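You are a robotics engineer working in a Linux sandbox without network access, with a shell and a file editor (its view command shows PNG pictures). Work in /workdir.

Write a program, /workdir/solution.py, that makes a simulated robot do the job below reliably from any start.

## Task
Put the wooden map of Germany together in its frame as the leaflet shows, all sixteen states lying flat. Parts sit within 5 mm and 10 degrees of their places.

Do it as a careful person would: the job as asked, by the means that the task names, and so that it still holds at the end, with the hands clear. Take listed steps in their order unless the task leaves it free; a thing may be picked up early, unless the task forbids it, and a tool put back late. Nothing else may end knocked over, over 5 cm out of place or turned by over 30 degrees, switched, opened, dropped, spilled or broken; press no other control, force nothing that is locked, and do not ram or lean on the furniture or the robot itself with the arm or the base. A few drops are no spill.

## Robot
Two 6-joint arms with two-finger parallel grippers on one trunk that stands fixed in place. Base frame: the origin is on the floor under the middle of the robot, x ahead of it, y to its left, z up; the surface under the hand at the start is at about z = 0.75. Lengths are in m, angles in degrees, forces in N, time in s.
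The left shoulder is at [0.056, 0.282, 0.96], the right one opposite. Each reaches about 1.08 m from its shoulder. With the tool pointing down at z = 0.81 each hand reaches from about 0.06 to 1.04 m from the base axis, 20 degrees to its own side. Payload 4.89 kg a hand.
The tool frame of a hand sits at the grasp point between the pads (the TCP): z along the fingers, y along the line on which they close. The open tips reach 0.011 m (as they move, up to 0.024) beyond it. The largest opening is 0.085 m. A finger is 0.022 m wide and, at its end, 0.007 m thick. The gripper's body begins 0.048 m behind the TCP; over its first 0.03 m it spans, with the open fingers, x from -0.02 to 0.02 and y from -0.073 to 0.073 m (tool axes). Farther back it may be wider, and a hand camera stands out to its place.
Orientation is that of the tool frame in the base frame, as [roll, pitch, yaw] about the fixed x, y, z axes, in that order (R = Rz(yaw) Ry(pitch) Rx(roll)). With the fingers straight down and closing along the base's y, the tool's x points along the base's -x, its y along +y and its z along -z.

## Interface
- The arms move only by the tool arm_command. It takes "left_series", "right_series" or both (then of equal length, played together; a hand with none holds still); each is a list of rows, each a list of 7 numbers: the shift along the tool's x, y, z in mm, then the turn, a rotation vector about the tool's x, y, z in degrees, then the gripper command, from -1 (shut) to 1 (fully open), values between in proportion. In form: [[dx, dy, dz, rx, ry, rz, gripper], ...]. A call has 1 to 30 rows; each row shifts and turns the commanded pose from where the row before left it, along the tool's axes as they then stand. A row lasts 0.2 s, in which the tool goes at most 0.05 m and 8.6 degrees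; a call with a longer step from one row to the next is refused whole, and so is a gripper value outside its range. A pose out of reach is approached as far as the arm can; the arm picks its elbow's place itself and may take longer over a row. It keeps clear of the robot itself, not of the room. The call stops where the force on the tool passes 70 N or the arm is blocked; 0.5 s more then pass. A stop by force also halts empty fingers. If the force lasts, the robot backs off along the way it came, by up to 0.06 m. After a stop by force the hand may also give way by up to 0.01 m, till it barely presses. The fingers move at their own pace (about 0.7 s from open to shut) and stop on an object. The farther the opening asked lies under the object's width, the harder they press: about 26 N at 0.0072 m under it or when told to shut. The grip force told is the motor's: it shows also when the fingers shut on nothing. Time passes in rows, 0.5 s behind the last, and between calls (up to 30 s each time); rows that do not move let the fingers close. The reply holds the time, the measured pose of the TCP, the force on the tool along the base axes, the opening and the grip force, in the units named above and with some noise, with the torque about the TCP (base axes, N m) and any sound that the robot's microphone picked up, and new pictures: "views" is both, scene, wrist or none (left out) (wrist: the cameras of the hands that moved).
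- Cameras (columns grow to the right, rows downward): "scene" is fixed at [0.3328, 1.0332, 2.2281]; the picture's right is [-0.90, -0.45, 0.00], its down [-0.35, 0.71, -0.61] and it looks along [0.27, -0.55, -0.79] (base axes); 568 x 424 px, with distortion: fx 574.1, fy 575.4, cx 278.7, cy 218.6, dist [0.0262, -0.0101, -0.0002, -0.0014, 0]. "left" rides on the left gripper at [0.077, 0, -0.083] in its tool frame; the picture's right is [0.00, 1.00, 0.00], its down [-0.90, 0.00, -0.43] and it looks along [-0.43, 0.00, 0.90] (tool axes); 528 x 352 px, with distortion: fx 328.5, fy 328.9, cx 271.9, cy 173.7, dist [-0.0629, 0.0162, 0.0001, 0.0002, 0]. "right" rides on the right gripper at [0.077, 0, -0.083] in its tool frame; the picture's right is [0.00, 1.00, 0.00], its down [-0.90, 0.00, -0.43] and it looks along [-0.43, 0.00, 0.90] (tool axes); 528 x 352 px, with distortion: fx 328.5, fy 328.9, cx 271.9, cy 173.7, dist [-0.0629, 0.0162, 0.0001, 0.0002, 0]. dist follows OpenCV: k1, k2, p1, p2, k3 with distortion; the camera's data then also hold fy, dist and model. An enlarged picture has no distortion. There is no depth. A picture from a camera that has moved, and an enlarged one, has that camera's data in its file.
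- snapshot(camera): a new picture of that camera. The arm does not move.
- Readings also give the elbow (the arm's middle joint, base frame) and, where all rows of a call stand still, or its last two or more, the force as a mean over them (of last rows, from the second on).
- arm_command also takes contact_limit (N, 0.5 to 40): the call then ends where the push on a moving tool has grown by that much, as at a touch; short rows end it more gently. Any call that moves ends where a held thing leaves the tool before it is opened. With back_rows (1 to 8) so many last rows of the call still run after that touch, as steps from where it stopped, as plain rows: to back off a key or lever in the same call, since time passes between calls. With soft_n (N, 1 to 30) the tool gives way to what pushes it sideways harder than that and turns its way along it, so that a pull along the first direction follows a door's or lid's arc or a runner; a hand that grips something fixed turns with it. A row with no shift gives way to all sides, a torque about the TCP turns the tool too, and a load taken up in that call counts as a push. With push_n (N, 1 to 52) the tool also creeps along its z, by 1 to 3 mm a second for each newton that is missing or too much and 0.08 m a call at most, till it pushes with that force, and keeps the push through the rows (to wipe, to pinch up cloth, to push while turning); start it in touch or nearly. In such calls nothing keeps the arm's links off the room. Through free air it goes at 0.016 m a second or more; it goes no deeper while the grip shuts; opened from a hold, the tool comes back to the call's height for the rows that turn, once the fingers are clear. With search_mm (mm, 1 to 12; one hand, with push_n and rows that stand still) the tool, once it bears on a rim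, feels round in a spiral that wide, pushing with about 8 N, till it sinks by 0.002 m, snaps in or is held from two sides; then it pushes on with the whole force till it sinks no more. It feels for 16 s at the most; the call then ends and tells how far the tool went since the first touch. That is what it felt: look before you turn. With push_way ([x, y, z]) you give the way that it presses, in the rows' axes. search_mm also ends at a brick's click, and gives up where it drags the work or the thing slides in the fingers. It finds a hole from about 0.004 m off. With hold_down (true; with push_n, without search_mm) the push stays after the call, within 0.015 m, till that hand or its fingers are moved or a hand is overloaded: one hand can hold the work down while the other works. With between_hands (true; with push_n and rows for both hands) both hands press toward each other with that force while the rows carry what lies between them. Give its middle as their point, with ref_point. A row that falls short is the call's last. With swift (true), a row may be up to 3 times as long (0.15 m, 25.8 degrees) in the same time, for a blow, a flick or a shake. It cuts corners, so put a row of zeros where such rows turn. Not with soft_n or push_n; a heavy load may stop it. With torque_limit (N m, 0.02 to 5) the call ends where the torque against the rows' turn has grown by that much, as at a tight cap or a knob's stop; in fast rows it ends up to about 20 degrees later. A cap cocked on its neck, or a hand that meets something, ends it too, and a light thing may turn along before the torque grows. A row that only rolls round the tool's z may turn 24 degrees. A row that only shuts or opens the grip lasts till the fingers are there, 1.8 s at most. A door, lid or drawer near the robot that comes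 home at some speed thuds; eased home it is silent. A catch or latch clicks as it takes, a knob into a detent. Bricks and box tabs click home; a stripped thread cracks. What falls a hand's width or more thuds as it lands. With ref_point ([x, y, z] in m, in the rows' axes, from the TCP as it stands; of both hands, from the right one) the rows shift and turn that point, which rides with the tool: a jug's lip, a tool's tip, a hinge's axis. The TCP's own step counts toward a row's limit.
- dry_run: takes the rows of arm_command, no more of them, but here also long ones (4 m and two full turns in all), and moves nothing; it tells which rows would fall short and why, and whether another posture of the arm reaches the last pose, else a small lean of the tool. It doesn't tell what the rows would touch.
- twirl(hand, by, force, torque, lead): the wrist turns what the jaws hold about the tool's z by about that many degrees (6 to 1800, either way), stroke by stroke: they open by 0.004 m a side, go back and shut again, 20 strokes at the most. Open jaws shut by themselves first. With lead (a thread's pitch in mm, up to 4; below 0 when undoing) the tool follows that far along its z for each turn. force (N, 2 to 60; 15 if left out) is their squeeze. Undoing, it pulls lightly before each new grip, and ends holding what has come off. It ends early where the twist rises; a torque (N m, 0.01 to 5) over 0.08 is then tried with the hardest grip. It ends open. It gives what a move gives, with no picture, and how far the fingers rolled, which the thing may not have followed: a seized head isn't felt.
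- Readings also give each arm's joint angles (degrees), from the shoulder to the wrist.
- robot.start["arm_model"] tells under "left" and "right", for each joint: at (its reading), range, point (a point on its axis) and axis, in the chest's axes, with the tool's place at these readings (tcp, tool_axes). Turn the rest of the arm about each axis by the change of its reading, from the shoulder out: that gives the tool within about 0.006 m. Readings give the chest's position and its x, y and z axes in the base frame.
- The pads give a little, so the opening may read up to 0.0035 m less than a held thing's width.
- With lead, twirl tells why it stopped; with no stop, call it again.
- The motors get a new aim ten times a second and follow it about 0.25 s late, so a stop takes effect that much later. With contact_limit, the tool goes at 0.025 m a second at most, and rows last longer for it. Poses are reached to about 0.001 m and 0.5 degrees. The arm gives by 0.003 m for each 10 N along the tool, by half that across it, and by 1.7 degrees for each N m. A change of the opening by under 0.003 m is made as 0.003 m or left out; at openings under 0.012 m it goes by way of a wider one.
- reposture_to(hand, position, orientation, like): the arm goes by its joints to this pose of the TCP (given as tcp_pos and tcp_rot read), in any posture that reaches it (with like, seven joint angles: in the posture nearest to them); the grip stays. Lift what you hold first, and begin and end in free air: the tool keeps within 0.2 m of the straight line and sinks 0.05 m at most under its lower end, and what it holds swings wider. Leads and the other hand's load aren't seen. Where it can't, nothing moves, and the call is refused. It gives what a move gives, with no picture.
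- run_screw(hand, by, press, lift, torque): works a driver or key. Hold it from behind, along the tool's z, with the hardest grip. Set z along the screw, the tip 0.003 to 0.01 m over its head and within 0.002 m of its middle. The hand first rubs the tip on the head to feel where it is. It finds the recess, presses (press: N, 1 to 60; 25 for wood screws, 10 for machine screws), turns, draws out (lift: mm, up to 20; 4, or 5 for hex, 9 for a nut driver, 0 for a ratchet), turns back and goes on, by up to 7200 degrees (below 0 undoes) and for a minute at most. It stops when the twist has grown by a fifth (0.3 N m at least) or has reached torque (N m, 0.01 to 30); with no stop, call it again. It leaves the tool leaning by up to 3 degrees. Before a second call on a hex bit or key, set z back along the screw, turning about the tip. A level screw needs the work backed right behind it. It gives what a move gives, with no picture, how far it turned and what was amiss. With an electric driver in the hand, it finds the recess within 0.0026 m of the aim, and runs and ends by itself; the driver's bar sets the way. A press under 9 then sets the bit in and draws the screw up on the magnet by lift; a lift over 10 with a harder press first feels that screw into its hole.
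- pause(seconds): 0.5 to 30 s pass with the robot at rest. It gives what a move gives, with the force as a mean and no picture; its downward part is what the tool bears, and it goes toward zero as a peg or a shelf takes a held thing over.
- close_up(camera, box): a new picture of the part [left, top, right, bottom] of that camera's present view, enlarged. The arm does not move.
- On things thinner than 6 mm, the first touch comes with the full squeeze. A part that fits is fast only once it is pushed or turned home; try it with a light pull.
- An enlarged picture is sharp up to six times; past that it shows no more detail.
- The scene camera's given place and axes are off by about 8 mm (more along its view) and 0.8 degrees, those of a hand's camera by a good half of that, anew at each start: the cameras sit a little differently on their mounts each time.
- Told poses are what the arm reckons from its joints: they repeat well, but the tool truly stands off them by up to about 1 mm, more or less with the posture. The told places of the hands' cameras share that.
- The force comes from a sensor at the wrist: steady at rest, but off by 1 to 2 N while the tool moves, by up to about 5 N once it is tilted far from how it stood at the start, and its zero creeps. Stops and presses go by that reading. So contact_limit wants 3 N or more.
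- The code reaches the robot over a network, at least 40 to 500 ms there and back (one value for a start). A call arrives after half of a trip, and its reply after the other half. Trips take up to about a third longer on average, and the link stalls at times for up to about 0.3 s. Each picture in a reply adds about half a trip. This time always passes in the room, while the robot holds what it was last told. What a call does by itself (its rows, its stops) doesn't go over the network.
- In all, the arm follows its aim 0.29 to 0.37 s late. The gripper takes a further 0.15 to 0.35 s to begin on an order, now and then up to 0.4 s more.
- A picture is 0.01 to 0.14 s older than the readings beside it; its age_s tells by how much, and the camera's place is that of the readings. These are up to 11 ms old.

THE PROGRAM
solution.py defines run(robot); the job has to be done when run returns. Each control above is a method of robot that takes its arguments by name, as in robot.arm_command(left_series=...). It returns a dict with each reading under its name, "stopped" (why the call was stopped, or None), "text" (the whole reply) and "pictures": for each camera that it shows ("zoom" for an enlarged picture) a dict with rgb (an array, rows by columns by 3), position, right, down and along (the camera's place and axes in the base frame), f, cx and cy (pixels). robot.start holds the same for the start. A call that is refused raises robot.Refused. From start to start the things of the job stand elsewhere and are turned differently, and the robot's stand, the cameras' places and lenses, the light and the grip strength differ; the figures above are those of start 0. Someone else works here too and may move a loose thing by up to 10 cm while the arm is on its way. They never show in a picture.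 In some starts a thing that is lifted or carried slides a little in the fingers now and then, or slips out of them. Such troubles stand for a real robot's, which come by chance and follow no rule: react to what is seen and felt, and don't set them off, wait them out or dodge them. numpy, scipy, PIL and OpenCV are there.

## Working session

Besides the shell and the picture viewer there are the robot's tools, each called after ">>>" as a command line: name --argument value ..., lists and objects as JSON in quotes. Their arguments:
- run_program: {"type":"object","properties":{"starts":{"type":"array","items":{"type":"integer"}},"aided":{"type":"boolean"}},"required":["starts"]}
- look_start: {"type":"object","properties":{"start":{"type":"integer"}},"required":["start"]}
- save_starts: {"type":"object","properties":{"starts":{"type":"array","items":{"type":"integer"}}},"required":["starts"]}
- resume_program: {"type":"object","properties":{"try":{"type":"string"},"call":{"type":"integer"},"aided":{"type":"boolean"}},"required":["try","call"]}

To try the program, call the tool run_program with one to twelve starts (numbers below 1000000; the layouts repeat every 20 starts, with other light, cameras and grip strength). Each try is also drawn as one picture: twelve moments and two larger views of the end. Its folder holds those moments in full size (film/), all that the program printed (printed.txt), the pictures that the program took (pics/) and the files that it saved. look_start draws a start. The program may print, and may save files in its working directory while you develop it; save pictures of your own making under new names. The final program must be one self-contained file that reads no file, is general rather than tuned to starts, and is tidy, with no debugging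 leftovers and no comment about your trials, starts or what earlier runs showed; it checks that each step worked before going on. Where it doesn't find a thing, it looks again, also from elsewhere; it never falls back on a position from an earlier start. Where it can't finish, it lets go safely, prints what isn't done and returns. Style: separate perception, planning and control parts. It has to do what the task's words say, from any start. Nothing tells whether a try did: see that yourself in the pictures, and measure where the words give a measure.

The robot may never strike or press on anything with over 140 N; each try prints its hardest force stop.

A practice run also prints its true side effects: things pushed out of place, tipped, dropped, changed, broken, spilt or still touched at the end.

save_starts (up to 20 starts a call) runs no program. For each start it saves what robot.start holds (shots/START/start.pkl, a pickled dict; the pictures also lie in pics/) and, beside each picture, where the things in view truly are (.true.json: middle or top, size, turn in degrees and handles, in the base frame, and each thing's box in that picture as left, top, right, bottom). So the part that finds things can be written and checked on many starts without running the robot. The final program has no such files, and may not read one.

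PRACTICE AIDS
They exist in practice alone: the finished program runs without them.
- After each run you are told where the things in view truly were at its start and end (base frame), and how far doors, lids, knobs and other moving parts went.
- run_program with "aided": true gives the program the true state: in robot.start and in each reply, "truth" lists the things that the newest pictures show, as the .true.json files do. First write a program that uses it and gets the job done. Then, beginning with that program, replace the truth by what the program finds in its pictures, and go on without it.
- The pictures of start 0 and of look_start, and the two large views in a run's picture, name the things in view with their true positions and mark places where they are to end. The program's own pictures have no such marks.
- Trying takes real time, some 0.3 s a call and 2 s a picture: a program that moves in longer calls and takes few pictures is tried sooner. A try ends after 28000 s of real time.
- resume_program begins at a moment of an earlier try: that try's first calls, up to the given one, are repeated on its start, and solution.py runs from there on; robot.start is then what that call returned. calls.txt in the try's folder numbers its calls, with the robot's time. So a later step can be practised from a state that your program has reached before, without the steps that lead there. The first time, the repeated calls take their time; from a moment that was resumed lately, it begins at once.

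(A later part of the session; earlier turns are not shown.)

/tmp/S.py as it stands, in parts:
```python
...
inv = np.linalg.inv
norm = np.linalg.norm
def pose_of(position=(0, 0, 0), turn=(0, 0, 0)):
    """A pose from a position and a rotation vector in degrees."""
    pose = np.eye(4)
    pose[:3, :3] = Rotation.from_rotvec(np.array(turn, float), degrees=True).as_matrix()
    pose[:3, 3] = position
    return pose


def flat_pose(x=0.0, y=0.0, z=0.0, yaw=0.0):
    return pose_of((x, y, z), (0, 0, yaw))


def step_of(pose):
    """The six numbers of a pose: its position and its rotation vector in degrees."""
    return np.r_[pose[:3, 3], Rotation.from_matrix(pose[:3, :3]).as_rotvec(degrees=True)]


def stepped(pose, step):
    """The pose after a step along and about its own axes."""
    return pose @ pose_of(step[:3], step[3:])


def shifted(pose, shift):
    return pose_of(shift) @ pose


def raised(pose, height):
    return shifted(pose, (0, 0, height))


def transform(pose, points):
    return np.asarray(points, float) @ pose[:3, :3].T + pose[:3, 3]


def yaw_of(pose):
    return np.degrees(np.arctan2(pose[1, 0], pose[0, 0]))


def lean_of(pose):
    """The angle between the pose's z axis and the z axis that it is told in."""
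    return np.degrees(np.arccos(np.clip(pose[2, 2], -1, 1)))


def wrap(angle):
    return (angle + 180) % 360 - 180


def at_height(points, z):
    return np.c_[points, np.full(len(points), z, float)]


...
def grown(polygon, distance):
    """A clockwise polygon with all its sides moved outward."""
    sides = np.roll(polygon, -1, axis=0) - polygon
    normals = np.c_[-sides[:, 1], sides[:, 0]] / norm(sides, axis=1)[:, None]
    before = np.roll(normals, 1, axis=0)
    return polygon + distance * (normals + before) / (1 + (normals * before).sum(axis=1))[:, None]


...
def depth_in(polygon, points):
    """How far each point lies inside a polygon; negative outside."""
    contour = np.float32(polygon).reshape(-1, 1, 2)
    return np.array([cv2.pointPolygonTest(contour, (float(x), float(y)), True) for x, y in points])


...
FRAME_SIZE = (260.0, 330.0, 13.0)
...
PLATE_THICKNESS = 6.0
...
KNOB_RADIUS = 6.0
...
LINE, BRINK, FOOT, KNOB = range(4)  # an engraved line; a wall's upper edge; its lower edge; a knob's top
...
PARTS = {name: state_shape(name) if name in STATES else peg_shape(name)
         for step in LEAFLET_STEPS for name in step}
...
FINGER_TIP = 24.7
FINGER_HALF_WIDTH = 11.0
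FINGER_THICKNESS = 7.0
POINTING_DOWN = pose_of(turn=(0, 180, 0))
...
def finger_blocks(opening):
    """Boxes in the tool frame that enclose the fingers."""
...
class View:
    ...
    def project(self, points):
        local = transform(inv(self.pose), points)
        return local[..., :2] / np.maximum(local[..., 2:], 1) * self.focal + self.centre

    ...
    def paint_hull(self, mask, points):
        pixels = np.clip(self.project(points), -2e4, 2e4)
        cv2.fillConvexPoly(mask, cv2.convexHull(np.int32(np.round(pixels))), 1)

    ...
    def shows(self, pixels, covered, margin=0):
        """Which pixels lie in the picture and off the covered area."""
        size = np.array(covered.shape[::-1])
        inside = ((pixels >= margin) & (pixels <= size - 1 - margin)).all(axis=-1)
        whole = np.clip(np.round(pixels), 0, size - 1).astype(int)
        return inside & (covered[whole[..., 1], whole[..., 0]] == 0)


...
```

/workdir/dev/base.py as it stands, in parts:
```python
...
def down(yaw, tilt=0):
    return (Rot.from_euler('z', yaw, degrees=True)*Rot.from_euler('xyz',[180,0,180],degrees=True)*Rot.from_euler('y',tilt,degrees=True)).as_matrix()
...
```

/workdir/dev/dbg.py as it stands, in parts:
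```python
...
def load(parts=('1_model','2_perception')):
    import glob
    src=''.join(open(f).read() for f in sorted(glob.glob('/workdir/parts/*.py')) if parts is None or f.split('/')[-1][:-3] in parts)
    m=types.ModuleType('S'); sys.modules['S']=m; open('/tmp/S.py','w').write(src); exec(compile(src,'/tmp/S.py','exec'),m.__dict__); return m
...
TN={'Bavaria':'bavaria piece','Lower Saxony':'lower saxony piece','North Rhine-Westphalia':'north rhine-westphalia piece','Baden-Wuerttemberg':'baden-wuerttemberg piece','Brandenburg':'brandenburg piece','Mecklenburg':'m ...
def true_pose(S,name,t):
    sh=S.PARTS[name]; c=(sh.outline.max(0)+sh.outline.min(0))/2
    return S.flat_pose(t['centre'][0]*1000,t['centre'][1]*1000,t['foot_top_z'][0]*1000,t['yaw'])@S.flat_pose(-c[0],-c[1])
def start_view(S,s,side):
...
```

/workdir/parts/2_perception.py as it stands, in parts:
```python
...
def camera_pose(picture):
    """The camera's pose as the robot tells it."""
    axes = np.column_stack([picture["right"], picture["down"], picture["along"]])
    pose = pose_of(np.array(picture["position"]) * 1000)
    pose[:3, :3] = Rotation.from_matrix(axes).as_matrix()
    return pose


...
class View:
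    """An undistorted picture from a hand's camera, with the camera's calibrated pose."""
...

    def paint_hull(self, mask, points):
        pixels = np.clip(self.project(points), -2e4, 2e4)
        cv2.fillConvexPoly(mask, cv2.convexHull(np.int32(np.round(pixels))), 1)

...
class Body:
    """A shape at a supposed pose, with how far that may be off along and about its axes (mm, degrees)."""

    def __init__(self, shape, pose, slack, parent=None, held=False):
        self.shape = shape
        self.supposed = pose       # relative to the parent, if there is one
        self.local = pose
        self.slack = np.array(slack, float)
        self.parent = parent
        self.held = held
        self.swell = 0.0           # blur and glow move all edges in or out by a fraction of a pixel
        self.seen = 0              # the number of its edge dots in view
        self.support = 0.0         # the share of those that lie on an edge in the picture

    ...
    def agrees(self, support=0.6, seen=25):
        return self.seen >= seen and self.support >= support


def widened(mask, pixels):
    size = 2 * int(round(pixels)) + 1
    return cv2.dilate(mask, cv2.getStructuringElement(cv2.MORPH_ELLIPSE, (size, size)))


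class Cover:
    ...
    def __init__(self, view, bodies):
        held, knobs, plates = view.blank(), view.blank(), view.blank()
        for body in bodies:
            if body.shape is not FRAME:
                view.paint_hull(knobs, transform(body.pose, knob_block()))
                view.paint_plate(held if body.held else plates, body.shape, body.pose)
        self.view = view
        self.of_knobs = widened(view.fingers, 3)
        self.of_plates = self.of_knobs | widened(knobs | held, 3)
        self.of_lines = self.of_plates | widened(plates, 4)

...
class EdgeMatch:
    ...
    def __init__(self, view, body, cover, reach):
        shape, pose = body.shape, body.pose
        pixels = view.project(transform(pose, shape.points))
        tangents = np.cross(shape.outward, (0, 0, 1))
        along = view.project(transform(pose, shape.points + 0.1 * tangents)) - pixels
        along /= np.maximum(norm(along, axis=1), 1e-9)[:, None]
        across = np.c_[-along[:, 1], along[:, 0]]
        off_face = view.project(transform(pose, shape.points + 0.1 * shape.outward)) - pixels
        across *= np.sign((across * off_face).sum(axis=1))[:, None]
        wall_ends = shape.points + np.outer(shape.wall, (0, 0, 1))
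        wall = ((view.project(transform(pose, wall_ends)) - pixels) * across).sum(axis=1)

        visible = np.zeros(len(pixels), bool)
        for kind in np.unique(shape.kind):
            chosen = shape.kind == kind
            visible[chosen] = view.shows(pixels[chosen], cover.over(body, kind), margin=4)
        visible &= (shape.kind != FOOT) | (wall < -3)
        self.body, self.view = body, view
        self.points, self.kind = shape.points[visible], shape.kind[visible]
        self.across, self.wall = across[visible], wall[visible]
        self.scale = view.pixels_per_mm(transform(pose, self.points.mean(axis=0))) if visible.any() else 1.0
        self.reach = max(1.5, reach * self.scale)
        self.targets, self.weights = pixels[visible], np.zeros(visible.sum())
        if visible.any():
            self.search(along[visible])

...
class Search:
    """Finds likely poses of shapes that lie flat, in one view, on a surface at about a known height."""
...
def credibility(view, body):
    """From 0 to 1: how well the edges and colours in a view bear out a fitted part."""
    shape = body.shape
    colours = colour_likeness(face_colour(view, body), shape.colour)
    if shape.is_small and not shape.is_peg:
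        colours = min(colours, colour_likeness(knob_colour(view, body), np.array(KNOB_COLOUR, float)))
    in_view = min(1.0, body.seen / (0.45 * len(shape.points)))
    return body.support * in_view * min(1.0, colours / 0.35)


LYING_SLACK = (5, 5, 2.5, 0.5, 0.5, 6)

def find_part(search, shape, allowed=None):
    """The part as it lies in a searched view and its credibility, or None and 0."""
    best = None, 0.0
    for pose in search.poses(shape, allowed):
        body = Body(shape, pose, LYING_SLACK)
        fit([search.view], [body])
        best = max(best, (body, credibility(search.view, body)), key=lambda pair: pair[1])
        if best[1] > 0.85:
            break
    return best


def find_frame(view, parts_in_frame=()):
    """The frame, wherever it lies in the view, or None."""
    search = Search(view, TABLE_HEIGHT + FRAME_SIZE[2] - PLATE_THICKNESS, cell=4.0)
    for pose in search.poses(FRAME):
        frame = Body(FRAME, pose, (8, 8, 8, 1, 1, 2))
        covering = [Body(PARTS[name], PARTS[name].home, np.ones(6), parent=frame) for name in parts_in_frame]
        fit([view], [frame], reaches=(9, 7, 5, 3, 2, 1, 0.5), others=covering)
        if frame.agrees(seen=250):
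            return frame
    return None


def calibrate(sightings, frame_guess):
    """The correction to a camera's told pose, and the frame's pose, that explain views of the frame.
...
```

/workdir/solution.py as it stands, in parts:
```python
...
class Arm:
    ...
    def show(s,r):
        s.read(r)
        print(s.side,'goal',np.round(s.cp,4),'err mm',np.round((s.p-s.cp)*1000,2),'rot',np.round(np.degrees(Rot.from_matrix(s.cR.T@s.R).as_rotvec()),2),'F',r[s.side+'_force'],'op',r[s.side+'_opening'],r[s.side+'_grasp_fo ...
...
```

View /workdir/v/b.png

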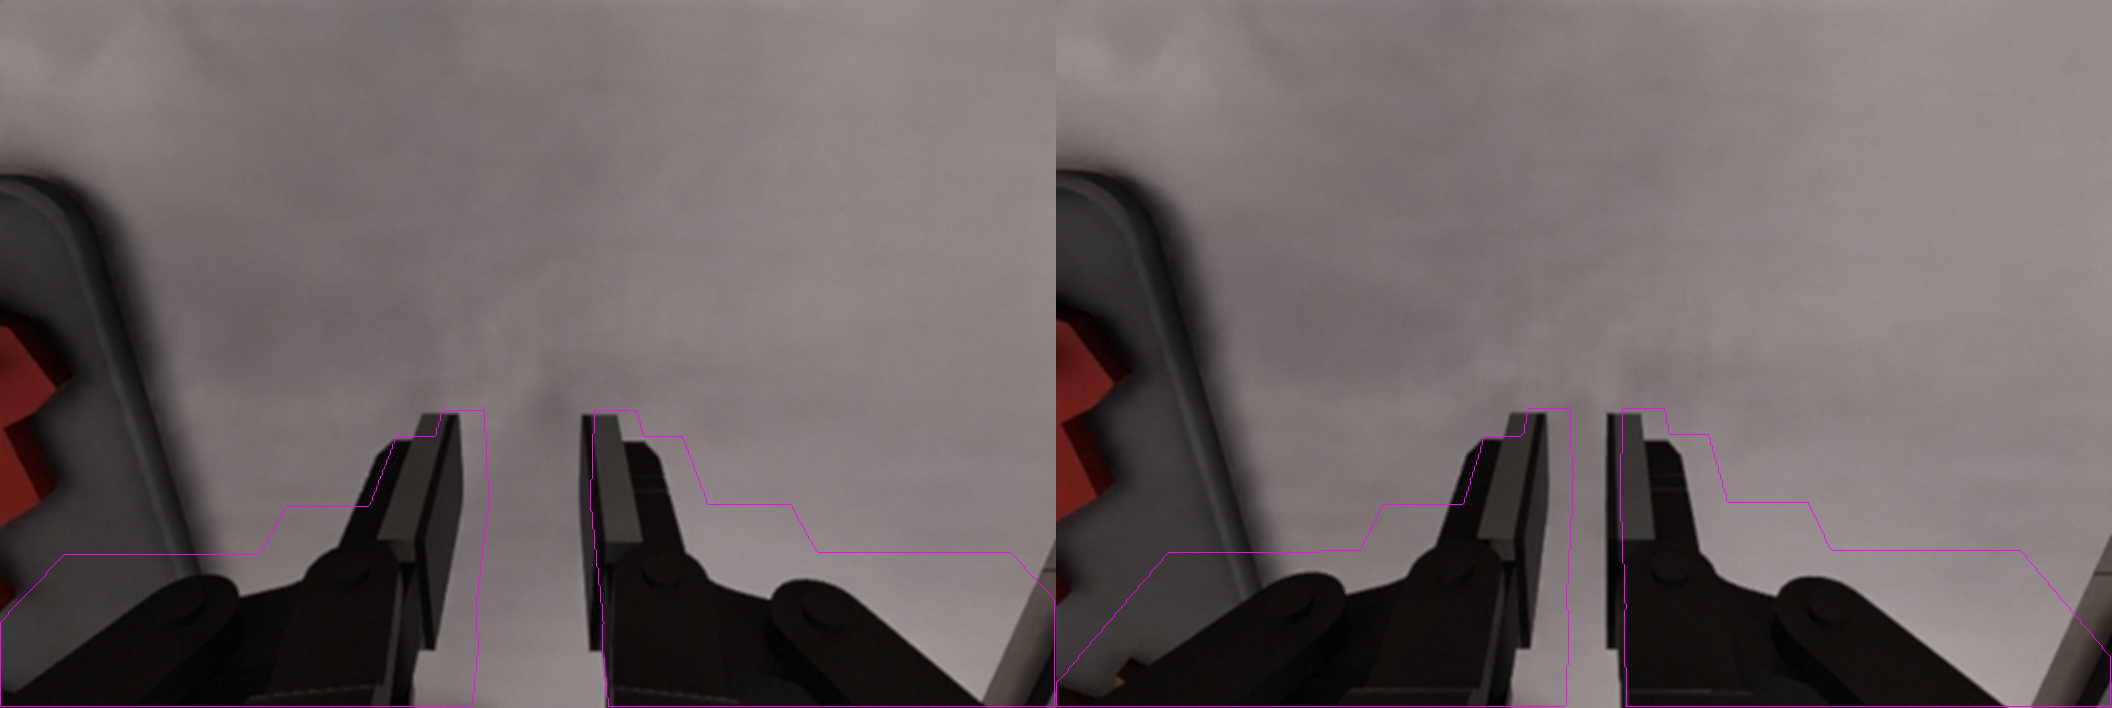

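```bash
cd /workdir && cat > parts/3_planning.py <<'EOF'


# ======================================================================================================
# Planning
# ======================================================================================================

CARRY_HEIGHT = 46.0      # of a carried part's underside over the table: clear of the knobs of the others
LOOK_HEIGHT = 48.0       # of the hand over its grasp, while it looks at the part
TIP_CLEARANCE = 3.0      # between the fingertips and the plate
APPROACH_OPENING = 26.0
RELEASE_OPENING = 21.0
HEADINGS = range(-180, 180, 10)
TILTS = (0, -6, 6, -12, 12, -18, 18, -24, 24)


def downward(heading, tilt=0.0):
    """A tool that points down. At heading 0 its camera is on the robot's side; a tilt lifts the camera."""
    return flat_pose(yaw=heading) @ POINTING_DOWN @ pose_of(turn=(0, tilt, 0))


def heading_of(tool):
    return np.degrees(np.arctan2(-tool[0, 1], tool[1, 1]))


class Reach:
    """Which tool poses an arm can take, from the robot's own model of it."""
    SPARE = 12.0         # the arm is never stretched closer than this to its full length
    TWIST = 168.0        # nor the last joint turned farther than this

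    def __init__(self, start, side):
        model = start["arm_model"][side]
        chest = pose_of(np.array(start["chest position"]) * 1000)
        chest[:3, :3] = np.array(start["chest axes"]).T
        points = transform(chest, np.array(model["point"]) * 1000)
        tcp = transform(chest, np.array(model["tcp"]) * 1000)
        axes = np.array(model["axis"]) @ chest[:3, :3].T
        self.base = points[0]
        self.length = sum(norm(np.cross(points[b] - points[a], axes[1])) for a, b in ((1, 3), (3, 4)))
        self.wrist_link = norm(np.cross(points[5] - tcp, axes[6]))
        self.hand = norm(np.cross(points[5] - tcp, axes[5]))
        self.sideways = (tcp - self.base) @ axes[1]

    def posture(self, tool):
        """The arm's unused length, and the bearing in which it points."""
        wrist = tool[:3, 3] - self.hand * tool[:3, 2] - self.base
        bearing = np.arctan2(wrist[1], wrist[0]) - np.arcsin(np.clip(self.sideways / norm(wrist[:2]), -1, 1))
        across = np.array([-np.sin(bearing), np.cos(bearing), 0])
        outward = np.cross(tool[:3, 2], across)
        span = norm(np.cross(wrist - self.wrist_link * outward / norm(outward), across))
        return self.length - span, np.degrees(bearing)

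    def heading(self, tool):
        """The tool's heading, counted the way round that the last joint can turn."""
        bearing = self.posture(tool)[1]
        return bearing + wrap(heading_of(tool) - bearing)

    def strain(self, tool):
        """A cost that grows toward the arm's limits; infinite beyond them."""
        spare, bearing = self.posture(tool)
        twist = abs(wrap(heading_of(tool) - bearing))
        if spare < self.SPARE or twist > self.TWIST:
            return np.inf
        return (max(0.0, 45 - spare) / 15) ** 2 + (twist / 130) ** 4

    def within(self, tool):
        """The pose, drawn toward the arm's base as far as needed to be in reach."""
        inward = np.r_[(self.base - tool[:3, 3])[:2], 0]
        for _ in range(20):
            missing = self.SPARE - self.posture(tool)[0]
            if missing <= 0:
                break
            tool = shifted(tool, (missing + 0.5) * inward / norm(inward))
        return tool

    def line(self, start, goal):
        """Poses from one to another: straight, but for staying in reach and in the last joint's range."""
        first, last = self.heading(start), self.heading(goal)
        upright = flat_pose(yaw=-first) @ start
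        leaning = step_of(inv(upright) @ flat_pose(yaw=-last) @ goal)[3:]
        shift = goal[:3, 3] - start[:3, 3]
        count = int(max(norm(shift) / 40, (abs(last - first) + norm(leaning)) / 8)) + 1
        poses = []
        for share in np.arange(1, count) / count:
            pose = flat_pose(yaw=first + share * (last - first)) @ upright @ pose_of(turn=share * leaning)
            pose[:3, 3] = start[:3, 3] + share * shift
            poses.append(self.within(pose))
        return [*poses, goal]


def route(reach, start, goal, frame=None):
    """Poses from start to goal that climb first, sink last, and stay in front of the leaflet."""
    height = max(start[2, 3], goal[2, 3])
    ends = [reach.within(raised(pose, height - pose[2, 3])) for pose in (start, goal)]
    corners = [start, ends[0]]
    if frame is not None and norm((goal - start)[:2, 3]) > 100:
        for end in ends:
            behind = transform(inv(frame), end[:3, 3])[1] - (FRAME_SIZE[1] / 2 - 25)
            corners.append(shifted(end, -max(behind, 0) * frame[:3, 1]))
    corners += [ends[1], goal]
    poses, last = [], start
    for index, corner in enumerate(corners[1:], start=2):
        if index == len(corners) or np.abs(step_of(inv(last) @ corner)).max() > 4:
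            poses += reach.line(last, corner)
            last = corner
    return poses


def viewpoint(reach, camera_in_tool, target, distance, heading=0.0, tilt=0.0):
    """A tool pose from which the camera looks at a point, or as near to that as the arm reaches."""
    tool = downward(heading, tilt)
    return reach.within(shifted(tool, target - transform(tool @ camera_in_tool, (0, 0, distance))))


def grasp_of(heading, tilt):
    """The tool's pose in a part's coordinates, with the pads on the knob."""
    overlap, tool = 5.0, downward(heading, tilt)
    height = (PLATE_THICKNESS + TIP_CLEARANCE + overlap * np.cos(np.radians(tilt))
              + FINGER_HALF_WIDTH * abs(np.sin(np.radians(tilt))))
    return flat_pose(z=height) @ tool @ pose_of((0, 0, overlap - FINGER_TIP))


def crowding(tool, knobs, opening):
    """A cost for fingers that come close to the knobs of other parts; infinite where they would touch."""
    if len(knobs) == 0:
        return 0.0
    extent = (FINGER_HALF_WIDTH, opening / 2 + FINGER_THICKNESS + 3)
    beside = np.abs(transform(inv(tool), knobs)[:, :2]) - extent
    clearance = norm(np.maximum(beside, 0), axis=1).min() - KNOB_RADIUS
    return np.inf if clearance < 1 else (max(0.0, 7 - clearance) / 3) ** 2


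def overhang(tool, camera_in_tool, frame):
    """A cost for a camera that sticks out to the back of the table, where tall things stand."""
    hand, camera = transform(inv(frame), [tool[:3, 3], (tool @ camera_in_tool)[:3, 3]])[:, 1]
    beyond = camera - max(FRAME_SIZE[1] / 2, hand - 25)
    return np.inf if beyond > 25 else (max(0.0, beyond + 15) / 25) ** 2


def hidden_share(view, shape, grasp):
    """How much of a held part's outline the hand's camera would not see."""
    pixels = view.project(transform(view.tool @ inv(grasp), shape.points[shape.kind == BRINK]))
    return 1 - view.shows(pixels, view.fingers, margin=4).mean()


@dataclass
class Transfer:
    """A way for one hand to bring a part from where it lies to a place."""
    cost: float
    grasp: np.ndarray
    place: np.ndarray


def plan_transfer(reach, view, shape, lying, places, knobs, frame):
    """The best grasp that serves both where the part lies and at one of the places, or None."""
    camera_in_tool = inv(view.tool) @ view.pose

    def cost_at(tool, opening):
        return (max(reach.strain(tool), reach.strain(raised(tool, LOOK_HEIGHT)))
                + crowding(tool, knobs, opening) + overhang(tool, camera_in_tool, frame))

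    best = None
    for tilt, heading in product(TILTS, HEADINGS):
        grasp = grasp_of(heading, tilt)
        cost = (tilt / 10) ** 2 + 4 * hidden_share(view, shape, grasp)
        if best and cost >= best.cost:
            continue
        cost += cost_at(lying @ grasp, APPROACH_OPENING)
        for place in places:
            if cost < (best.cost if best else np.inf):
                total = cost + cost_at(place @ grasp, RELEASE_OPENING)
                if total < (best.cost if best else np.inf):
                    best = Transfer(total, grasp, place)
    return best


def fitting_place(shape, seated, yaw=0.0):
    """The part's place in the map that leaves the widest gaps to the rim and to its neighbours as they lie."""
    home = shape.home @ flat_pose(yaw=yaw)
    on_outline = shape.kind == BRINK
    points = transform(home, shape.points[on_outline])
    outward = shape.outward[on_outline] @ home[:3, :3].T
    narrowing = np.zeros(len(points))
    for name, pose in seated.items():
        other = PARTS[name]
        if not other.is_peg:
            facing = depth_in(other.outline + other.home[:2, 3], (points + 2.5 * outward)[:, :2]) > 0
            moved = transform(pose @ inv(other.home), points) - points
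            narrowing[facing] = -(moved * outward).sum(axis=1)[facing]
    turning = 0 if shape.is_peg else np.cross(points - home[:3, 3], outward)[:, 2] / shape.radius
    slopes = np.c_[outward[:, :2], turning + np.zeros(len(points))]

    def tightness(step):
        return np.logaddexp.reduce((narrowing + slopes @ step) / 0.12) * 0.12 + 0.1 * step @ step

    x, y, turn = minimize(tightness, np.zeros(3)).x
    return shifted(home @ flat_pose(yaw=np.degrees(turn / shape.radius)), (x, y, 0))
EOF
cat > t5.py <<'EOF'
import sys,time; sys.path.insert(0,'dev')
from dbg import *
S=load(None)
for s in range(20):
    d=pickle.load(open(f'shots/{s}/start.pkl','rb')); out=[]; t=time.time()
    R={sd:S.Reach(d,sd) for sd in('left','right')}
    V={}
    for sd in R:
        v,T=start_view(S,s,sd); v.fingers[:]=0
        for b in S.finger_blocks(12): v.paint_hull(v.fingers,S.transform(v.tool,b))
        V[sd]=v
    if s==0: print({k:np.round(x,1) for k,x in vars(R['left']).items()},R['left'].posture(V['left'].tool),R['right'].posture(V['right'].tool))
    tf=T['map frame']; F=S.flat_pose(tf['centre'][0]*1000,tf['centre'][1]*1000,763,tf['yaw'])
    P={n:true_pose(S,n,T[tn]) for n,tn in TN.items() if tn in T}
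    for n in S.PARTS:
        if n not in P: continue
        sh=S.PARTS[n]; knobs=np.array([p[:3,3]+[0,0,22] for m,p in P.items() if m!=n])
        places=[F@sh.home@S.flat_pose(yaw=y) for y in (range(0,360,30) if sh.is_peg else [0])]
        pl={sd:S.plan_transfer(R[sd],V[sd],sh,P[n],places,knobs,F) for sd in R}
        pl={k:x for k,x in pl.items() if x}
        if not pl: out.append(n+' NONE')
        else:
            sd=min(pl,key=lambda k:pl[k].cost); x=pl[sd]
            if x.cost>4.5: out.append(f'{n[:10]} {sd} c{x.cost:.1f} t{180-S.lean_of(x.grasp):.0f}')
        P[n]=F@sh.home
    print(s,round(time.time()-t,1),len(P),out)
EOF
python3 t5.py
```

```text
{'base': array([ 60.3, 420. , 960. ]), 'length': np.float64(817.0), 'wrist_link': np.float64(100.1), 'hand': np.float64(242.0), 'sideways': np.float64(-134.0)} (np.float64(313.6971520389397), np.float64(-1.7745246720495615)) (np.float64(256.88486194294217), np.float64(4.055569161574934))
0 3.5 15 []
1 2.1 15 []
2 3.0 15 ['Saxony-Anhalt NONE']
3 2.2 15 []
4 2.1 15 []
5 2.1 15 []
6 1.9 15 []
7 2.6 15 []
8 2.5 15 []
9 2.3 15 ['Saxony-Anh right c7.4 t18', 'Schleswig- left c5.1 t18']
10 2.2 15 ['Saxony-Anh right c4.7 t18']
11 1.9 15 []
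12 2.1 15 ['Saxony-Anh right c7.4 t24']
13 1.8 15 []
14 2.3 15 []
15 1.8 15 []
16 2.1 15 ['Saxony-Anh right c5.9 t18']
17 2.4 15 []
18 1.9 15 []
19 2.3 15 []
```

```bash
cd /workdir && cat > t6.py <<'EOF'
import sys,time; sys.path.insert(0,'dev')
from dbg import *
S=load(None)
for s in (2,9,12):
    d=pickle.load(open(f'shots/{s}/start.pkl','rb')); v,T=start_view(S,s,'right'); R=S.Reach(d,'right')
    tf=T['map frame']; F=S.flat_pose(tf['centre'][0]*1000,tf['centre'][1]*1000,763,tf['yaw']); n='Saxony-Anhalt'
    P=true_pose(S,n,T[TN[n]]); H=F@S.PARTS[n].home; print(s,P[:3,3].round(),S.yaw_of(P),H[:3,3].round(),S.yaw_of(H),S.transform(S.inv(F),P[:3,3]).round())
    for tilt in (-30,-24,-18,18,24,30):
        best=max((min(R.posture(S.raised(p@S.grasp_of(h,tilt),z))[0] for p in (P,H) for z in (0,48)),h) for h in range(-180,180,5))
        g=S.grasp_of(best[1],tilt); print(tilt,np.round(best),[round(S.wrap(S.heading_of(p@g)-R.posture(p@g)[1])) for p in (P,H)])
EOF
python3 t6.py
```

```text
2 [1036. -182.  750.] 83.0 [810. -19. 758.] -91.0 [190. 257. -13.]
-30 [ -16. -120.] [-49, 136]
-24 [ -14. -110.] [-37, 144]
-18 [-12. -90.] [-14, 162]
18 [-12.  90.] [166, -18]
24 [-14.  70.] [143, -36]
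30 [-16.  60.] [131, -44]
9 [1022. -341.  750.] 95.0 [ 795. -127.  758.] -87.0 [256. 243. -13.]
-30 [  42. -130.] [-36, 138]
-24 [  43. -120.] [-24, 145]
-18 [ 35. -90.] [9, 172]
18 [35. 90.] [-171, -8]
24 [43. 60.] [156, -35]
30 [42. 50.] [144, -42]
12 [1021. -210.  750.] 151.0 [770. -27. 758.] -89.99999999999999 [214. 279. -13.]
-30 [  61. -140.] [8, 119]
-24 [  40. -135.] [13, 122]
-18 [  16. -140.] [7, 116]
18 [16. 40.] [-173, -64]
24 [40. 45.] [-167, -58]
30 [61. 40.] [-172, -61]
```

```bash
cd /workdir && cat >> parts/3_planning.py <<'EOF'


def stopovers(shape, clearings, towards, count=24):
    """Poses, nearest to a point first, at which a part lies wholly within flat areas that are known to be free.

    Each clearing is a shape and the pose at which there is room for it.
    """
    areas = [(transform(pose, at_height(other.outline, 0))[:, :2], pose[2, 3]) for other, pose in clearings]
    spots = [shifted(pose, (x, y, 0)) for _, pose in clearings for x, y in product((-20, 0, 20), repeat=2)]
    spots.sort(key=lambda spot: norm((spot[:3, 3] - towards)[:2]))
    rim = at_height(grown(shape.outline, 3), 0)
    found = []
    for spot, yaw in product(spots, range(0, 360, 30)):
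        pose = flat_pose(*spot[:3, 3], yaw)
        corners = transform(pose, rim)[:, :2]
        depths = [depth_in(area, corners) for area, z in areas if abs(z - pose[2, 3]) < 2]
        if np.max(depths, axis=0).min() > -1.5:
            found.append(pose)
        if len(found) == count:
            break
    return found
EOF
cat > parts/4_control.py <<'EOF'


# ======================================================================================================
# Control
# ======================================================================================================

FULL_OPENING = 85.0
TOUCH_FORCE = 2.0


class Interrupted(Exception):
    """A move did not get where it was meant to."""


class Arm:
    """One arm with its gripper and camera."""

    def __init__(self, robot, side):
        self.robot, self.side = robot, side
        self.reach = Reach(robot.start, side)
        self.read(robot.start)
        self.aim = self.pose           # the commanded pose, which the rows of a call start from
        self.jaws = FULL_OPENING       # the commanded opening
        self.lens = robot.start["pictures"][side]
        self.mount = inv(self.pose) @ camera_pose(self.lens)
        self.correction = np.eye(4)    # from the camera's told pose to its true one
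        self.last_view = None

    def read(self, reply):
        self.pose = pose_of(np.array(reply[f"{self.side}_tcp_pos"]) * 1000)
        self.pose[:3, :3] = Rotation.from_euler("xyz", reply[f"{self.side}_tcp_rot"], degrees=True).as_matrix()
        self.force = np.array(reply[f"{self.side}_force"])
        self.opening = reply[f"{self.side}_opening"] * 1000

    @property
    def camera_in_tool(self):
        return self.mount @ self.correction

    @property
    def holds_knob(self):
        return self.jaws == 0 and abs(self.opening - 2 * KNOB_RADIUS) < 4.5

    def follow(self, poses, stride=45.0, rest=2, **options):
        """Takes the tool through the poses and lets it come to rest."""
        steps = []
        for start, goal in zip([self.aim, *poses], poses):
            whole = step_of(inv(start) @ goal)
            count = int(max(norm(whole[:3]) / stride, norm(whole[3:]) / 8.4)) + 1
            between = [stepped(start, whole * index / count) for index in range(count + 1)]
            steps += [step_of(inv(a) @ b) for a, b in zip(between, between[1:])]
        grip = 2 * self.jaws / FULL_OPENING - 1
        rows = [[*map(float, step), grip] for step in steps + [np.zeros(6)] * rest]
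        for first in range(0, len(rows), 30):
            reply = self.robot.arm_command(**{f"{self.side}_series": rows[first:first + 30]}, **options)
            self.read(reply)
            if reply["stopped"]:
                self.aim = self.pose
                raise Interrupted(reply["stopped"])
        self.aim = poses[-1] if poses else self.aim
        if norm((self.pose - self.aim)[:3, 3]) > 6:
            self.aim = self.pose
            raise Interrupted("the arm fell short")

    def travel(self, goal, frame=None):
        self.follow(route(self.reach, self.aim, goal, frame))

    def rise(self, height):
        self.follow([self.reach.within(raised(self.aim, height))], stride=12)

    def set_jaws(self, opening):
        if opening != self.jaws:
            self.jaws = opening
            self.follow([], rest=3)

    def nudge(self, goal, stride=8.0):
        """A short move that makes up for how far the tool stands off its aim."""
        self.follow([goal @ inv(self.pose) @ self.aim], stride)

    def miss(self, goal, radius):
        """How far sideways the rim of a held part of this radius is from where it would be at the goal."""
        turn = wrap(heading_of(self.pose) - heading_of(goal))
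        return norm((self.pose - goal)[:2, 3]) + abs(np.radians(turn)) * radius

    def settle(self, goal, radius):
        for _ in range(5):
            if self.miss(goal, radius) < 0.2 and abs((self.pose - goal)[2, 3]) < 0.7:
                break
            self.nudge(goal)

    def feel_down(self, goal, beyond=2.0, step=1.0):
        """Sinks toward a pose until the tool bears on something; tells how far above the pose that was."""
        unloaded = self.force[2]
        for height in np.arange((self.pose - goal)[2, 3] - step, -beyond, -step):
            self.nudge(raised(goal, height))
            if self.force[2] - unloaded > TOUCH_FORCE:
                break
        return (self.pose - goal)[2, 3]

    def look(self, point=None, radius=0.0):
        """The camera's whole view, or the part of it round a point."""
        height, width = self.lens["rgb"].shape[:2]
        low, size = np.zeros(2), np.array([width, height], float)
        if point is not None:
            x, y, z = transform(inv(self.pose @ self.camera_in_tool), point)
            scale = self.lens["f"] / max(z, 30)
            middle = np.array([self.lens["cx"], self.lens["cy"]]) + scale * np.array([x, y])
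            part = size * np.clip(2 * radius * scale / height, 1 / 6, 1)
            low, size = np.clip(middle - part / 2, 0, size - part), part
        reply = self.robot.close_up(camera=self.side, box=[int(edge) for edge in (*low, *(low + size))])
        view = View(reply["pictures"]["zoom"], self.correction, self.pose, self.opening)
        if point is None:
            self.last_view = view
        return view
EOF
cat > parts/5_job.py <<'EOF'


# ======================================================================================================
# The job
# ======================================================================================================

HOVER_HEIGHT = 3.5       # of a part's underside over the frame's top, for the last look
CREDIBLE = 0.7
FRAME_SLACK = (3, 3, 3, 0.6, 0.6, 0.6)
SEATED_SLACK = (0.3, 0.3, 0.05, 0.05, 0.05, 0.3)
HELD_SLACK = (1.5, 1.5, 1.0, 2, 2, 4)
UNSURE_SLACK = (2, 2, 3, 5, 5, 3)

# Where the cameras are turned to in search of loose parts, in map coordinates, for the right hand.
SURVEY_SPOTS = ((290, -60), (290, 110), (290, 260), (470, 60), (470, -90), (470, 220), (120, -220))


class Job:
    """Knows where things are, and takes the parts into the frame one by one."""

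    def __init__(self, robot):
        self.left, self.right = self.arms = Arm(robot, "left"), Arm(robot, "right")
        self.frame = None
        self.loose = {}      # the poses of the parts that have been found and are not yet in the frame
        self.seated = {}     # the poses, in map coordinates, of the parts that are
        self.vacated = []    # shapes and poses of the places that parts have been taken from

    # ---- Moving about ----

    def park(self, arm):
        outward = np.sign(arm.reach.base[1])
        spot = shifted(downward(0), arm.reach.base + (420, 60 * outward, 0))
        if norm((arm.aim - spot)[:3, 3]) > 20:
            arm.travel(spot, self.frame)

    def use(self, arm):
        self.park(self.right if arm is self.left else self.left)
        arm.set_jaws(APPROACH_OPENING)

    def look_at(self, arm, target, distance, heading=0.0, tilt=0.0):
        self.use(arm)
        arm.travel(viewpoint(arm.reach, arm.camera_in_tool, target, distance, heading, tilt), self.frame)
        return arm.look()

    # ---- Finding things ----

    def seek_frame(self, arm):
        for x, y in ((690, 0), (690, 150), (690, -150), (540, 0), (820, 0)):
            frame = find_frame(self.look_at(arm, (x, y, TABLE_HEIGHT), 430, tilt=12), self.seated)
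            if frame:
                self.frame = frame.pose
                return
        raise Interrupted("the frame is not to be seen")

    def calibrate_camera(self, arm):
        """Looks at the empty frame from several sides, to learn how the camera sits on the hand."""
        sightings = []
        for heading, tilt, distance in ((0, -15, 300), (70, 10, 290), (0, 20, 230), (-70, 10, 290)) * 2:
            view = self.look_at(arm, transform(self.frame, (0, -20, 0)), distance, heading, tilt)
            frame = find_frame(view)
            if frame and sightings and norm((frame.pose - self.frame)[:2, 3]) > 25:
                sightings = []
            if frame:
                self.frame = frame.pose
                sightings.append((view.told_pose, inv(view.pose) @ frame.pose))
            else:
                self.seek_frame(arm)
            if len(sightings) == 4:
                arm.correction, self.frame = calibrate(sightings, self.frame)
                return
        raise Interrupted("the frame is not seen well enough to calibrate the cameras")

    def unclaimed(self, places, on_frame):
        """Which places are free of the parts that are known."""
        points = at_height(places, TABLE_HEIGHT)
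        free = np.ones(len(places), bool)
        if not on_frame:
            free &= (np.abs(transform(inv(self.frame), points)[:, :2]) > np.array(FRAME_SIZE[:2]) / 2).any(axis=1)
        for knob in self.knobs():
            free &= norm(places - knob[:2], axis=1) > 1.7 * KNOB_RADIUS
        return free

    def knobs(self, but=None):
        poses = {**self.loose, **{name: self.frame @ pose for name, pose in self.seated.items()}}
        return np.array([transform(pose, (0, 0, PART_HEIGHT - 3)) for name, pose in poses.items() if name != but])

    def recognise(self, arm, view, names, on_frame=False):
        """Notes which of the named parts lie in the view; small or doubtful ones get an enlarged look."""
        for surface in (TABLE_HEIGHT + 3, TABLE_HEIGHT + 11)[:1 + on_frame]:
            search = Search(view, surface)
            for name in sorted(set(names) - set(self.loose), key=lambda name: -PARTS[name].radius):
                shape = PARTS[name]
                for body, belief in find_part(search, shape, lambda places: self.unclaimed(places, on_frame)):
                    if belief < 0.85 or shape.is_small:
                        belief = self.examine(arm, body)
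                    if belief > CREDIBLE:
                        self.loose[name] = body.pose
                        break

    def examine(self, arm, body):
        """Fits a lying part to an enlarged picture of it, and tells how credible it is then."""
        view = arm.look(transform(body.pose, (0, 0, 10)), body.shape.radius + 14)
        fit([view], [body], reaches=(4, 2.5, 1.5, 0.8, 0.4))
        return credibility(view, body)

    def survey(self, arm, names, spots):
        for x, y in spots:
            if all(name in self.loose for name in names):
                break
            x = -x if arm is self.left else x
            view = self.look_at(arm, transform(self.frame, (x, y, -FRAME_SIZE[2])), 290)
            self.recognise(arm, view, names)

    def seek(self, name, near=None):
        """Looks for a part: round where it was last, then on the frame, then all over the table."""
        self.loose.pop(name, None)
        targets = [transform(self.frame, (0, y, 0)) for y in (-70, 70)]
        if near is not None:
            targets = [np.r_[near[:2] + offset, TABLE_HEIGHT] for offset in ((0, 0), (90, 0), (-90, 0))] + targets
        for target in targets:
            if name not in self.loose:
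                arm = min(self.arms, key=lambda arm: norm(arm.reach.base - target))
                self.recognise(arm, self.look_at(arm, target, 280, tilt=8), [name], on_frame=True)
        for arm in self.arms:
            self.survey(arm, [name], SURVEY_SPOTS)

    def measure(self, arm, body):
        """Fits the frame, the parts in it and one more part to the hand's present view."""
        frame = Body(FRAME, self.frame, FRAME_SLACK)
        others = {name: Body(PARTS[name], pose, SEATED_SLACK, parent=frame, sunk=True)
                  for name, pose in self.seated.items()}
        views = [arm.look()]
        if body.shape.is_small:
            views.append(arm.look(transform(body.pose, (0, 0, 5)), 32))
        fit(views, [frame, *others.values(), body], reaches=(4, 2.5, 1.5, 0.8, 0.5, 0.4))
        if not frame.agrees(support=0.4):
            raise Interrupted("the frame is not where it was")
        self.frame = frame.pose
        self.seated.update({name: other.local for name, other in others.items() if other.agrees()})

    # ---- Handling a part ----

    def choose(self, name):
        """The hand and transfer for a part, and whether that goes to its place or only to a stopover."""
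        shape = PARTS[name]

        def best_to(places):
            options = [(arm, plan_transfer(arm.reach, arm.last_view, shape, self.loose[name], places,
                                           self.knobs(but=name), self.frame)) for arm in self.arms]
            return min((option for option in options if option[1]), key=lambda option: option[1].cost, default=None)

        yaws = range(0, 360, 30) if shape.is_peg else [0]
        direct = best_to([self.frame @ shape.home @ flat_pose(yaw=yaw) for yaw in yaws])
        if direct:
            return *direct, True
        clearings = [(PARTS[state], self.frame @ PARTS[state].home) for state in STATES if state not in self.seated]
        indirect = best_to(stopovers(shape, clearings + self.vacated, transform(self.frame, (0, -90, 0))))
        if indirect:
            return *indirect, False
        raise Interrupted("no hand can take it")

    def take(self, arm, name, grasp):
        """Picks a part up by its knob; tells its pose in the tool frame."""
        self.use(arm)
        lying = self.loose[name]
        arm.travel(raised(lying @ grasp, LOOK_HEIGHT), self.frame)
        body = Body(PARTS[name], lying, LYING_SLACK)
        if self.examine(arm, body) < 0.55:
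            self.seek(name, near=lying[:3, 3])
            raise Interrupted("it was not where it had been")
        self.loose[name] = body.pose
        goal = body.pose @ grasp
        arm.nudge(raised(goal, 24), stride=15)
        arm.follow([raised(goal, 0) @ inv(arm.pose) @ arm.aim], stride=4, contact_limit=5)
        arm.set_jaws(0)
        if not arm.holds_knob:
            raise Interrupted("the fingers missed the knob")
        in_hand = inv(arm.pose) @ body.pose
        in_hand = shifted(in_hand, (0, -transform(in_hand, (0, 0, 16))[1], 0))
        self.vacated.append((body.shape, self.loose.pop(name)))
        return in_hand

    def carry(self, arm, in_hand, place):
        height = TABLE_HEIGHT + CARRY_HEIGHT
        arm.rise(height - (arm.pose @ in_hand)[2, 3])
        arm.travel(raised(place, height - place[2, 3]) @ inv(in_hand), self.frame)

    def sight(self, arm, name, in_hand):
        """Measures the held part against the frame; tells its pose in the tool frame and its place."""
        if not arm.holds_knob:
            raise Interrupted("it has slipped out")
        body = Body(PARTS[name], arm.pose @ in_hand, HELD_SLACK, held=True)
        self.measure(arm, body)
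        if not body.agrees(support=0.5):
            raise Interrupted("it is not seen in the fingers")
        yaw = yaw_of(inv(self.frame) @ body.pose) if body.shape.is_peg else 0.0
        return inv(arm.pose) @ body.pose, self.frame @ fitting_place(body.shape, self.seated, yaw)

    def insert(self, arm, name, in_hand):
        """Lowers the held part into its place."""
        hover, radius = HOVER_HEIGHT + RECESS_DEPTH, PARTS[name].radius
        in_hand, place = self.sight(arm, name, in_hand)
        for _ in range(5):
            arm.nudge(raised(place, max(hover, (arm.pose @ in_hand - place)[2, 3] - 12)) @ inv(in_hand))
            arm.nudge(raised(place, hover) @ inv(in_hand))
            in_hand, place = self.sight(arm, name, in_hand)
            arm.settle(raised(place, hover - 0.5) @ inv(in_hand), radius)
            if arm.feel_down(place @ inv(in_hand)) < 2:
                return place
        raise Interrupted("it does not go in")

    def let_go(self, arm):
        arm.set_jaws(RELEASE_OPENING)
        arm.rise(LOOK_HEIGHT)

    def check(self, arm, name, pose):
        """Notes a part that has been let go as seated, or else as loose."""
        shape = PARTS[name]
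        body = Body(shape, pose, UNSURE_SLACK, sunk=True)
        self.measure(arm, body)
        local = inv(self.frame) @ body.pose
        off = inv(shape.home) @ local
        yaw = 0.0 if shape.is_peg else yaw_of(off)
        if body.agrees(support=0.5) and norm(off[:3, 3]) < 2 and abs(yaw) < 5 and lean_of(off) < 2:
            self.seated[name] = shape.home @ flat_pose(*off[:2, 3], 0, yaw)
        else:
            self.loose[name] = body.pose
            raise Interrupted("it does not lie flat in its place")

    def move_part(self, name):
        """One try at bringing a part to its place, or to a stopover on the way there."""
        arm, transfer, direct = self.choose(name)
        try:
            in_hand = self.take(arm, name, transfer.grasp)
            self.carry(arm, in_hand, transfer.place)
            if direct:
                place = self.insert(arm, name, in_hand)
                self.let_go(arm)
                self.check(arm, name, place)
            else:
                self.set_down(arm)
                self.loose[name] = transfer.place
        except Interrupted:
            near = arm.pose[:3, 3]
            self.set_down(arm)
            if name not in self.loose:
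                self.seek(name, near)
            raise

    def set_down(self, arm):
        """Leaves whatever the hand holds on what lies beneath it, and takes the hand clear."""
        if arm.holds_knob:
            try:
                depth = arm.pose[2, 3] - TABLE_HEIGHT - FINGER_TIP
                arm.follow([raised(arm.aim, -depth)], stride=1.5, contact_limit=4)
            except Interrupted:
                pass
        if arm.jaws == 0 or arm.pose[2, 3] < TABLE_HEIGHT + FINGER_TIP + CARRY_HEIGHT:
            self.let_go(arm)

    def put_in(self, name):
        for _ in range(8):
            if name in self.seated:
                return
            try:
                if name not in self.loose:
                    self.seek(name)
                if name not in self.loose:
                    raise Interrupted("it is not to be found")
                self.move_part(name)
            except Interrupted as trouble:
                print(f"{name}: {trouble}")

    def run(self):
        self.seek_frame(self.left)
        for arm in self.arms:
            self.calibrate_camera(arm)
            self.survey(arm, PARTS, SURVEY_SPOTS[:2])
        for spot in SURVEY_SPOTS[2:]:
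            for arm in (self.right, self.left):
                self.survey(arm, PARTS, [spot])
        for name in PARTS:
            self.put_in(name)


def run(robot):
    job = Job(robot)
    try:
        job.run()
    except Interrupted as trouble:
        print(f"Stopped: {trouble}")
    for arm in job.arms:
        job.set_down(arm)
        job.park(arm)
    missing = [name for name in PARTS if name not in job.seated]
    print(f"Not in the frame: {', '.join(missing)}" if missing else "All sixteen states lie in the frame.")
EOF
python3 - <<'EOF'
s=open('/workdir/parts/2_perception.py').read()
old=s[s.index("def find_part(search"):s.index("def find_frame(")]
new='''def find_part(search, shape, allowed):
    """The ways in which the part may lie in a searched view, each with its credibility, best first."""
    found = []
    for pose in search.poses(shape, allowed):
        body = Body(shape, pose, LYING_SLACK)
        fit([search.view], [body])
        belief = credibility(search.view, body)
        if belief > 0.85:
            return [(body, belief)]
        if belief > (0.5 if shape.is_small else 0.6):
            found.append((body, belief))
    return sorted(found, key=lambda pair: -pair[1])


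'''
s=s.replace(old,new)
s=s.replace("def __init__(self, shape, pose, slack, parent=None, held=False):","def __init__(self, shape, pose, slack, parent=None, held=False, sunk=False):")
s=s.replace("        self.held = held\n","        self.held = held\n        self.sunk = sunk           # lies in the frame, so that the foot of its wall is hidden\n")
s=s.replace("visible &= (shape.kind != FOOT) | (wall < -3)","visible &= (shape.kind != FOOT) | ((wall < -3) & (not body.sunk))")
s=s.replace("in_view = min(1.0, body.seen / (0.45 * len(shape.points)))","in_view = min(1.0, body.seen / ((0.25 if shape.is_peg else 0.45) * len(shape.points)))")
s=s.replace("""        for body in bodies:
            if body.shape is not FRAME:
                view.paint_hull(knobs""","""        for body in bodies:
            if body.shape is not FRAME and view.faces(body):
                view.paint_hull(knobs""")
s=s.replace("""    def paint_hull(self, mask, points):""","""    def faces(self, body):
        return transform(inv(self.pose), body.pose[:3, 3])[2] > body.shape.radius / 2

    def paint_hull(self, mask, points):""")
s=s.replace("self.of_plates = self.of_knobs | widened(knobs | held, 3)","self.of_plates = self.of_knobs | widened(knobs | held, 2)")
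open('/workdir/parts/2_perception.py','w').write(s)
EOF
cat > dev/hook.py <<'EOF'


# ---- development logging ----
import pickle as _pk, time as _tm
_LOG = []
_OUT = open("dev.txt", "w")
def _p(*a):
    print(*a, file=_OUT, flush=True)
def _r(x, n=2):
    return np.round(x, n).tolist()
_T = [0.0, None]
_read = Arm.read
def _read2(self, reply):
    _read(self, reply); _T[0] = reply["time"]
Arm.read = _read2
_vinit = View.__init__
_VIEWS = []
def _vinit2(self, picture, correction, tool, opening):
    _vinit(self, picture, correction, tool, opening)
    self.index = len(_VIEWS)
    pic = {k: v for k, v in picture.items() if k != "rgb"}
    pic["png"] = cv2.imencode(".png", picture["rgb"])[1]
    _VIEWS.append((pic, correction, tool, opening))
View.__init__ = _vinit2
_fit = fit
_CTX = [""]
def fit(views, bodies, reaches=(2.5, 1.5, 0.8, 0.4), others=()):
    before = [b.local.copy() for b in bodies]
    _fit(views, bodies, reaches, others)
    if _CTX[0]:
        _LOG.append(dict(ctx=_CTX[0], t=_T[0], views=[v.index for v in views], reaches=reaches,
                         bodies=[dict(name=b.shape.name, supposed=b.supposed, before=p, local=b.local, pose=b.pose, slack=b.slack, child=b.parent is not None,
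                                      held=b.held, sunk=b.sunk, seen=b.seen, support=b.support, swell=b.swell) for b, p in zip(bodies, before)]))
        b, f = bodies[-1], bodies[0]
        text = f"  [{len(_LOG)-1}] {_CTX[0]} v{views[0].index} {b.shape.name[:12]} sup {b.support:.2f}/{b.seen} sw {b.swell:.2f} moved {_r(step_of(inv(before[-1]) @ b.local))}"
        if f.shape is FRAME and f is not b:
            text += f" | off {_r(step_of(inv(b.shape.home) @ inv(f.pose) @ b.pose))} | frame {f.support:.2f}/{f.seen} {_r(step_of(inv(before[0]) @ f.local), 1)}"
            text += " nb " + " ".join(f"{o.support:.1f}" for o in bodies[1:-1] if o.seen > 25)
        else:
            text += f" cred {credibility(views[0], b):.2f} at {_r(b.pose[:3, 3], 1)} {yaw_of(b.pose):.1f} lean {lean_of(b.pose):.1f}"
        _p(text)
def _wrap(cls, name, ctx=False, show=None):
    inner = getattr(cls, name)
    def outer(self, *a, **k):
        old = _CTX[0]
        if ctx: _CTX[0] = name
        try:
            result = inner(self, *a, **k)
        except Interrupted as e:
            _p(f"  !! {name}: {e} t={_T[0]}"); raise
        finally:
            _CTX[0] = old
        if show: _p(show(self, a, result))
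        return result
    setattr(cls, name, outer)
for _n in ("examine", "sight", "check", "inspect"):
    if hasattr(Job, _n): _wrap(Job, _n, ctx=True)
_wrap(Job, "calibrate_camera", show=lambda s, a, r: f"calib {a[0].side} {_r(step_of(a[0].correction))} frame {_r(step_of(s.frame))}")
_wrap(Job, "recognise", show=lambda s, a, r: f"recognise {a[0].side} v{a[1].index} missing {[n[:8] for n in a[2] if n not in s.loose]} t={_T[0]}")
_wrap(Job, "choose", show=lambda s, a, r: f"== {a[0]} {r[0].side} cost {r[1].cost:.1f} tilt {180 - lean_of(r[1].grasp):.0f} heading {heading_of(s.loose[a[0]] @ r[1].grasp):.0f}->{heading_of(r[1].place @ r[1].grasp):.0f} direct {r[2]} t={_T[0]} cpu={_tm.process_time():.0f}")
_wrap(Job, "take", show=lambda s, a, r: f"  took, opening {a[0].opening:.1f}")
_wrap(Job, "carry")
_wrap(Arm, "nudge", show=lambda s, a, r: f"      nudge err {_r((s.pose - a[0])[:3, 3])} rot {_r(step_of(s.pose @ inv(a[0]))[3:])} aim {_r((s.aim - s.pose)[:3, 3])} F {_r(s.force, 1)} op {s.opening:.1f} z {s.pose[2, 3]:.1f}")
_wrap(Arm, "feel_down", show=lambda s, a, r: f"    felt down: {r:.2f}")
_run = run
def run(robot):
    began = _tm.time()
    try:
        _run(robot)
    finally:
        _pk.dump((_VIEWS, _LOG), open("log.pkl", "wb"))
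        print(f"robot time {_T[0]:.0f}, real {_tm.time() - began:.0f}, cpu {_tm.process_time():.0f}, pictures {len(_VIEWS)}")
EOF
cat > build.sh <<'EOF'
#!/bin/bash
cd /workdir; cat parts/*.py > solution.py
if [ "$1" = dev ]; then cat dev/hook.py >> solution.py; fi
python3 -c "import ast;ast.parse(open('/workdir/solution.py').read())"; wc -l solution.py
EOF
chmod +x build.sh; ./build.sh dev; python3 --version
```

```text
1461 solution.py
Python 3.13.15
```

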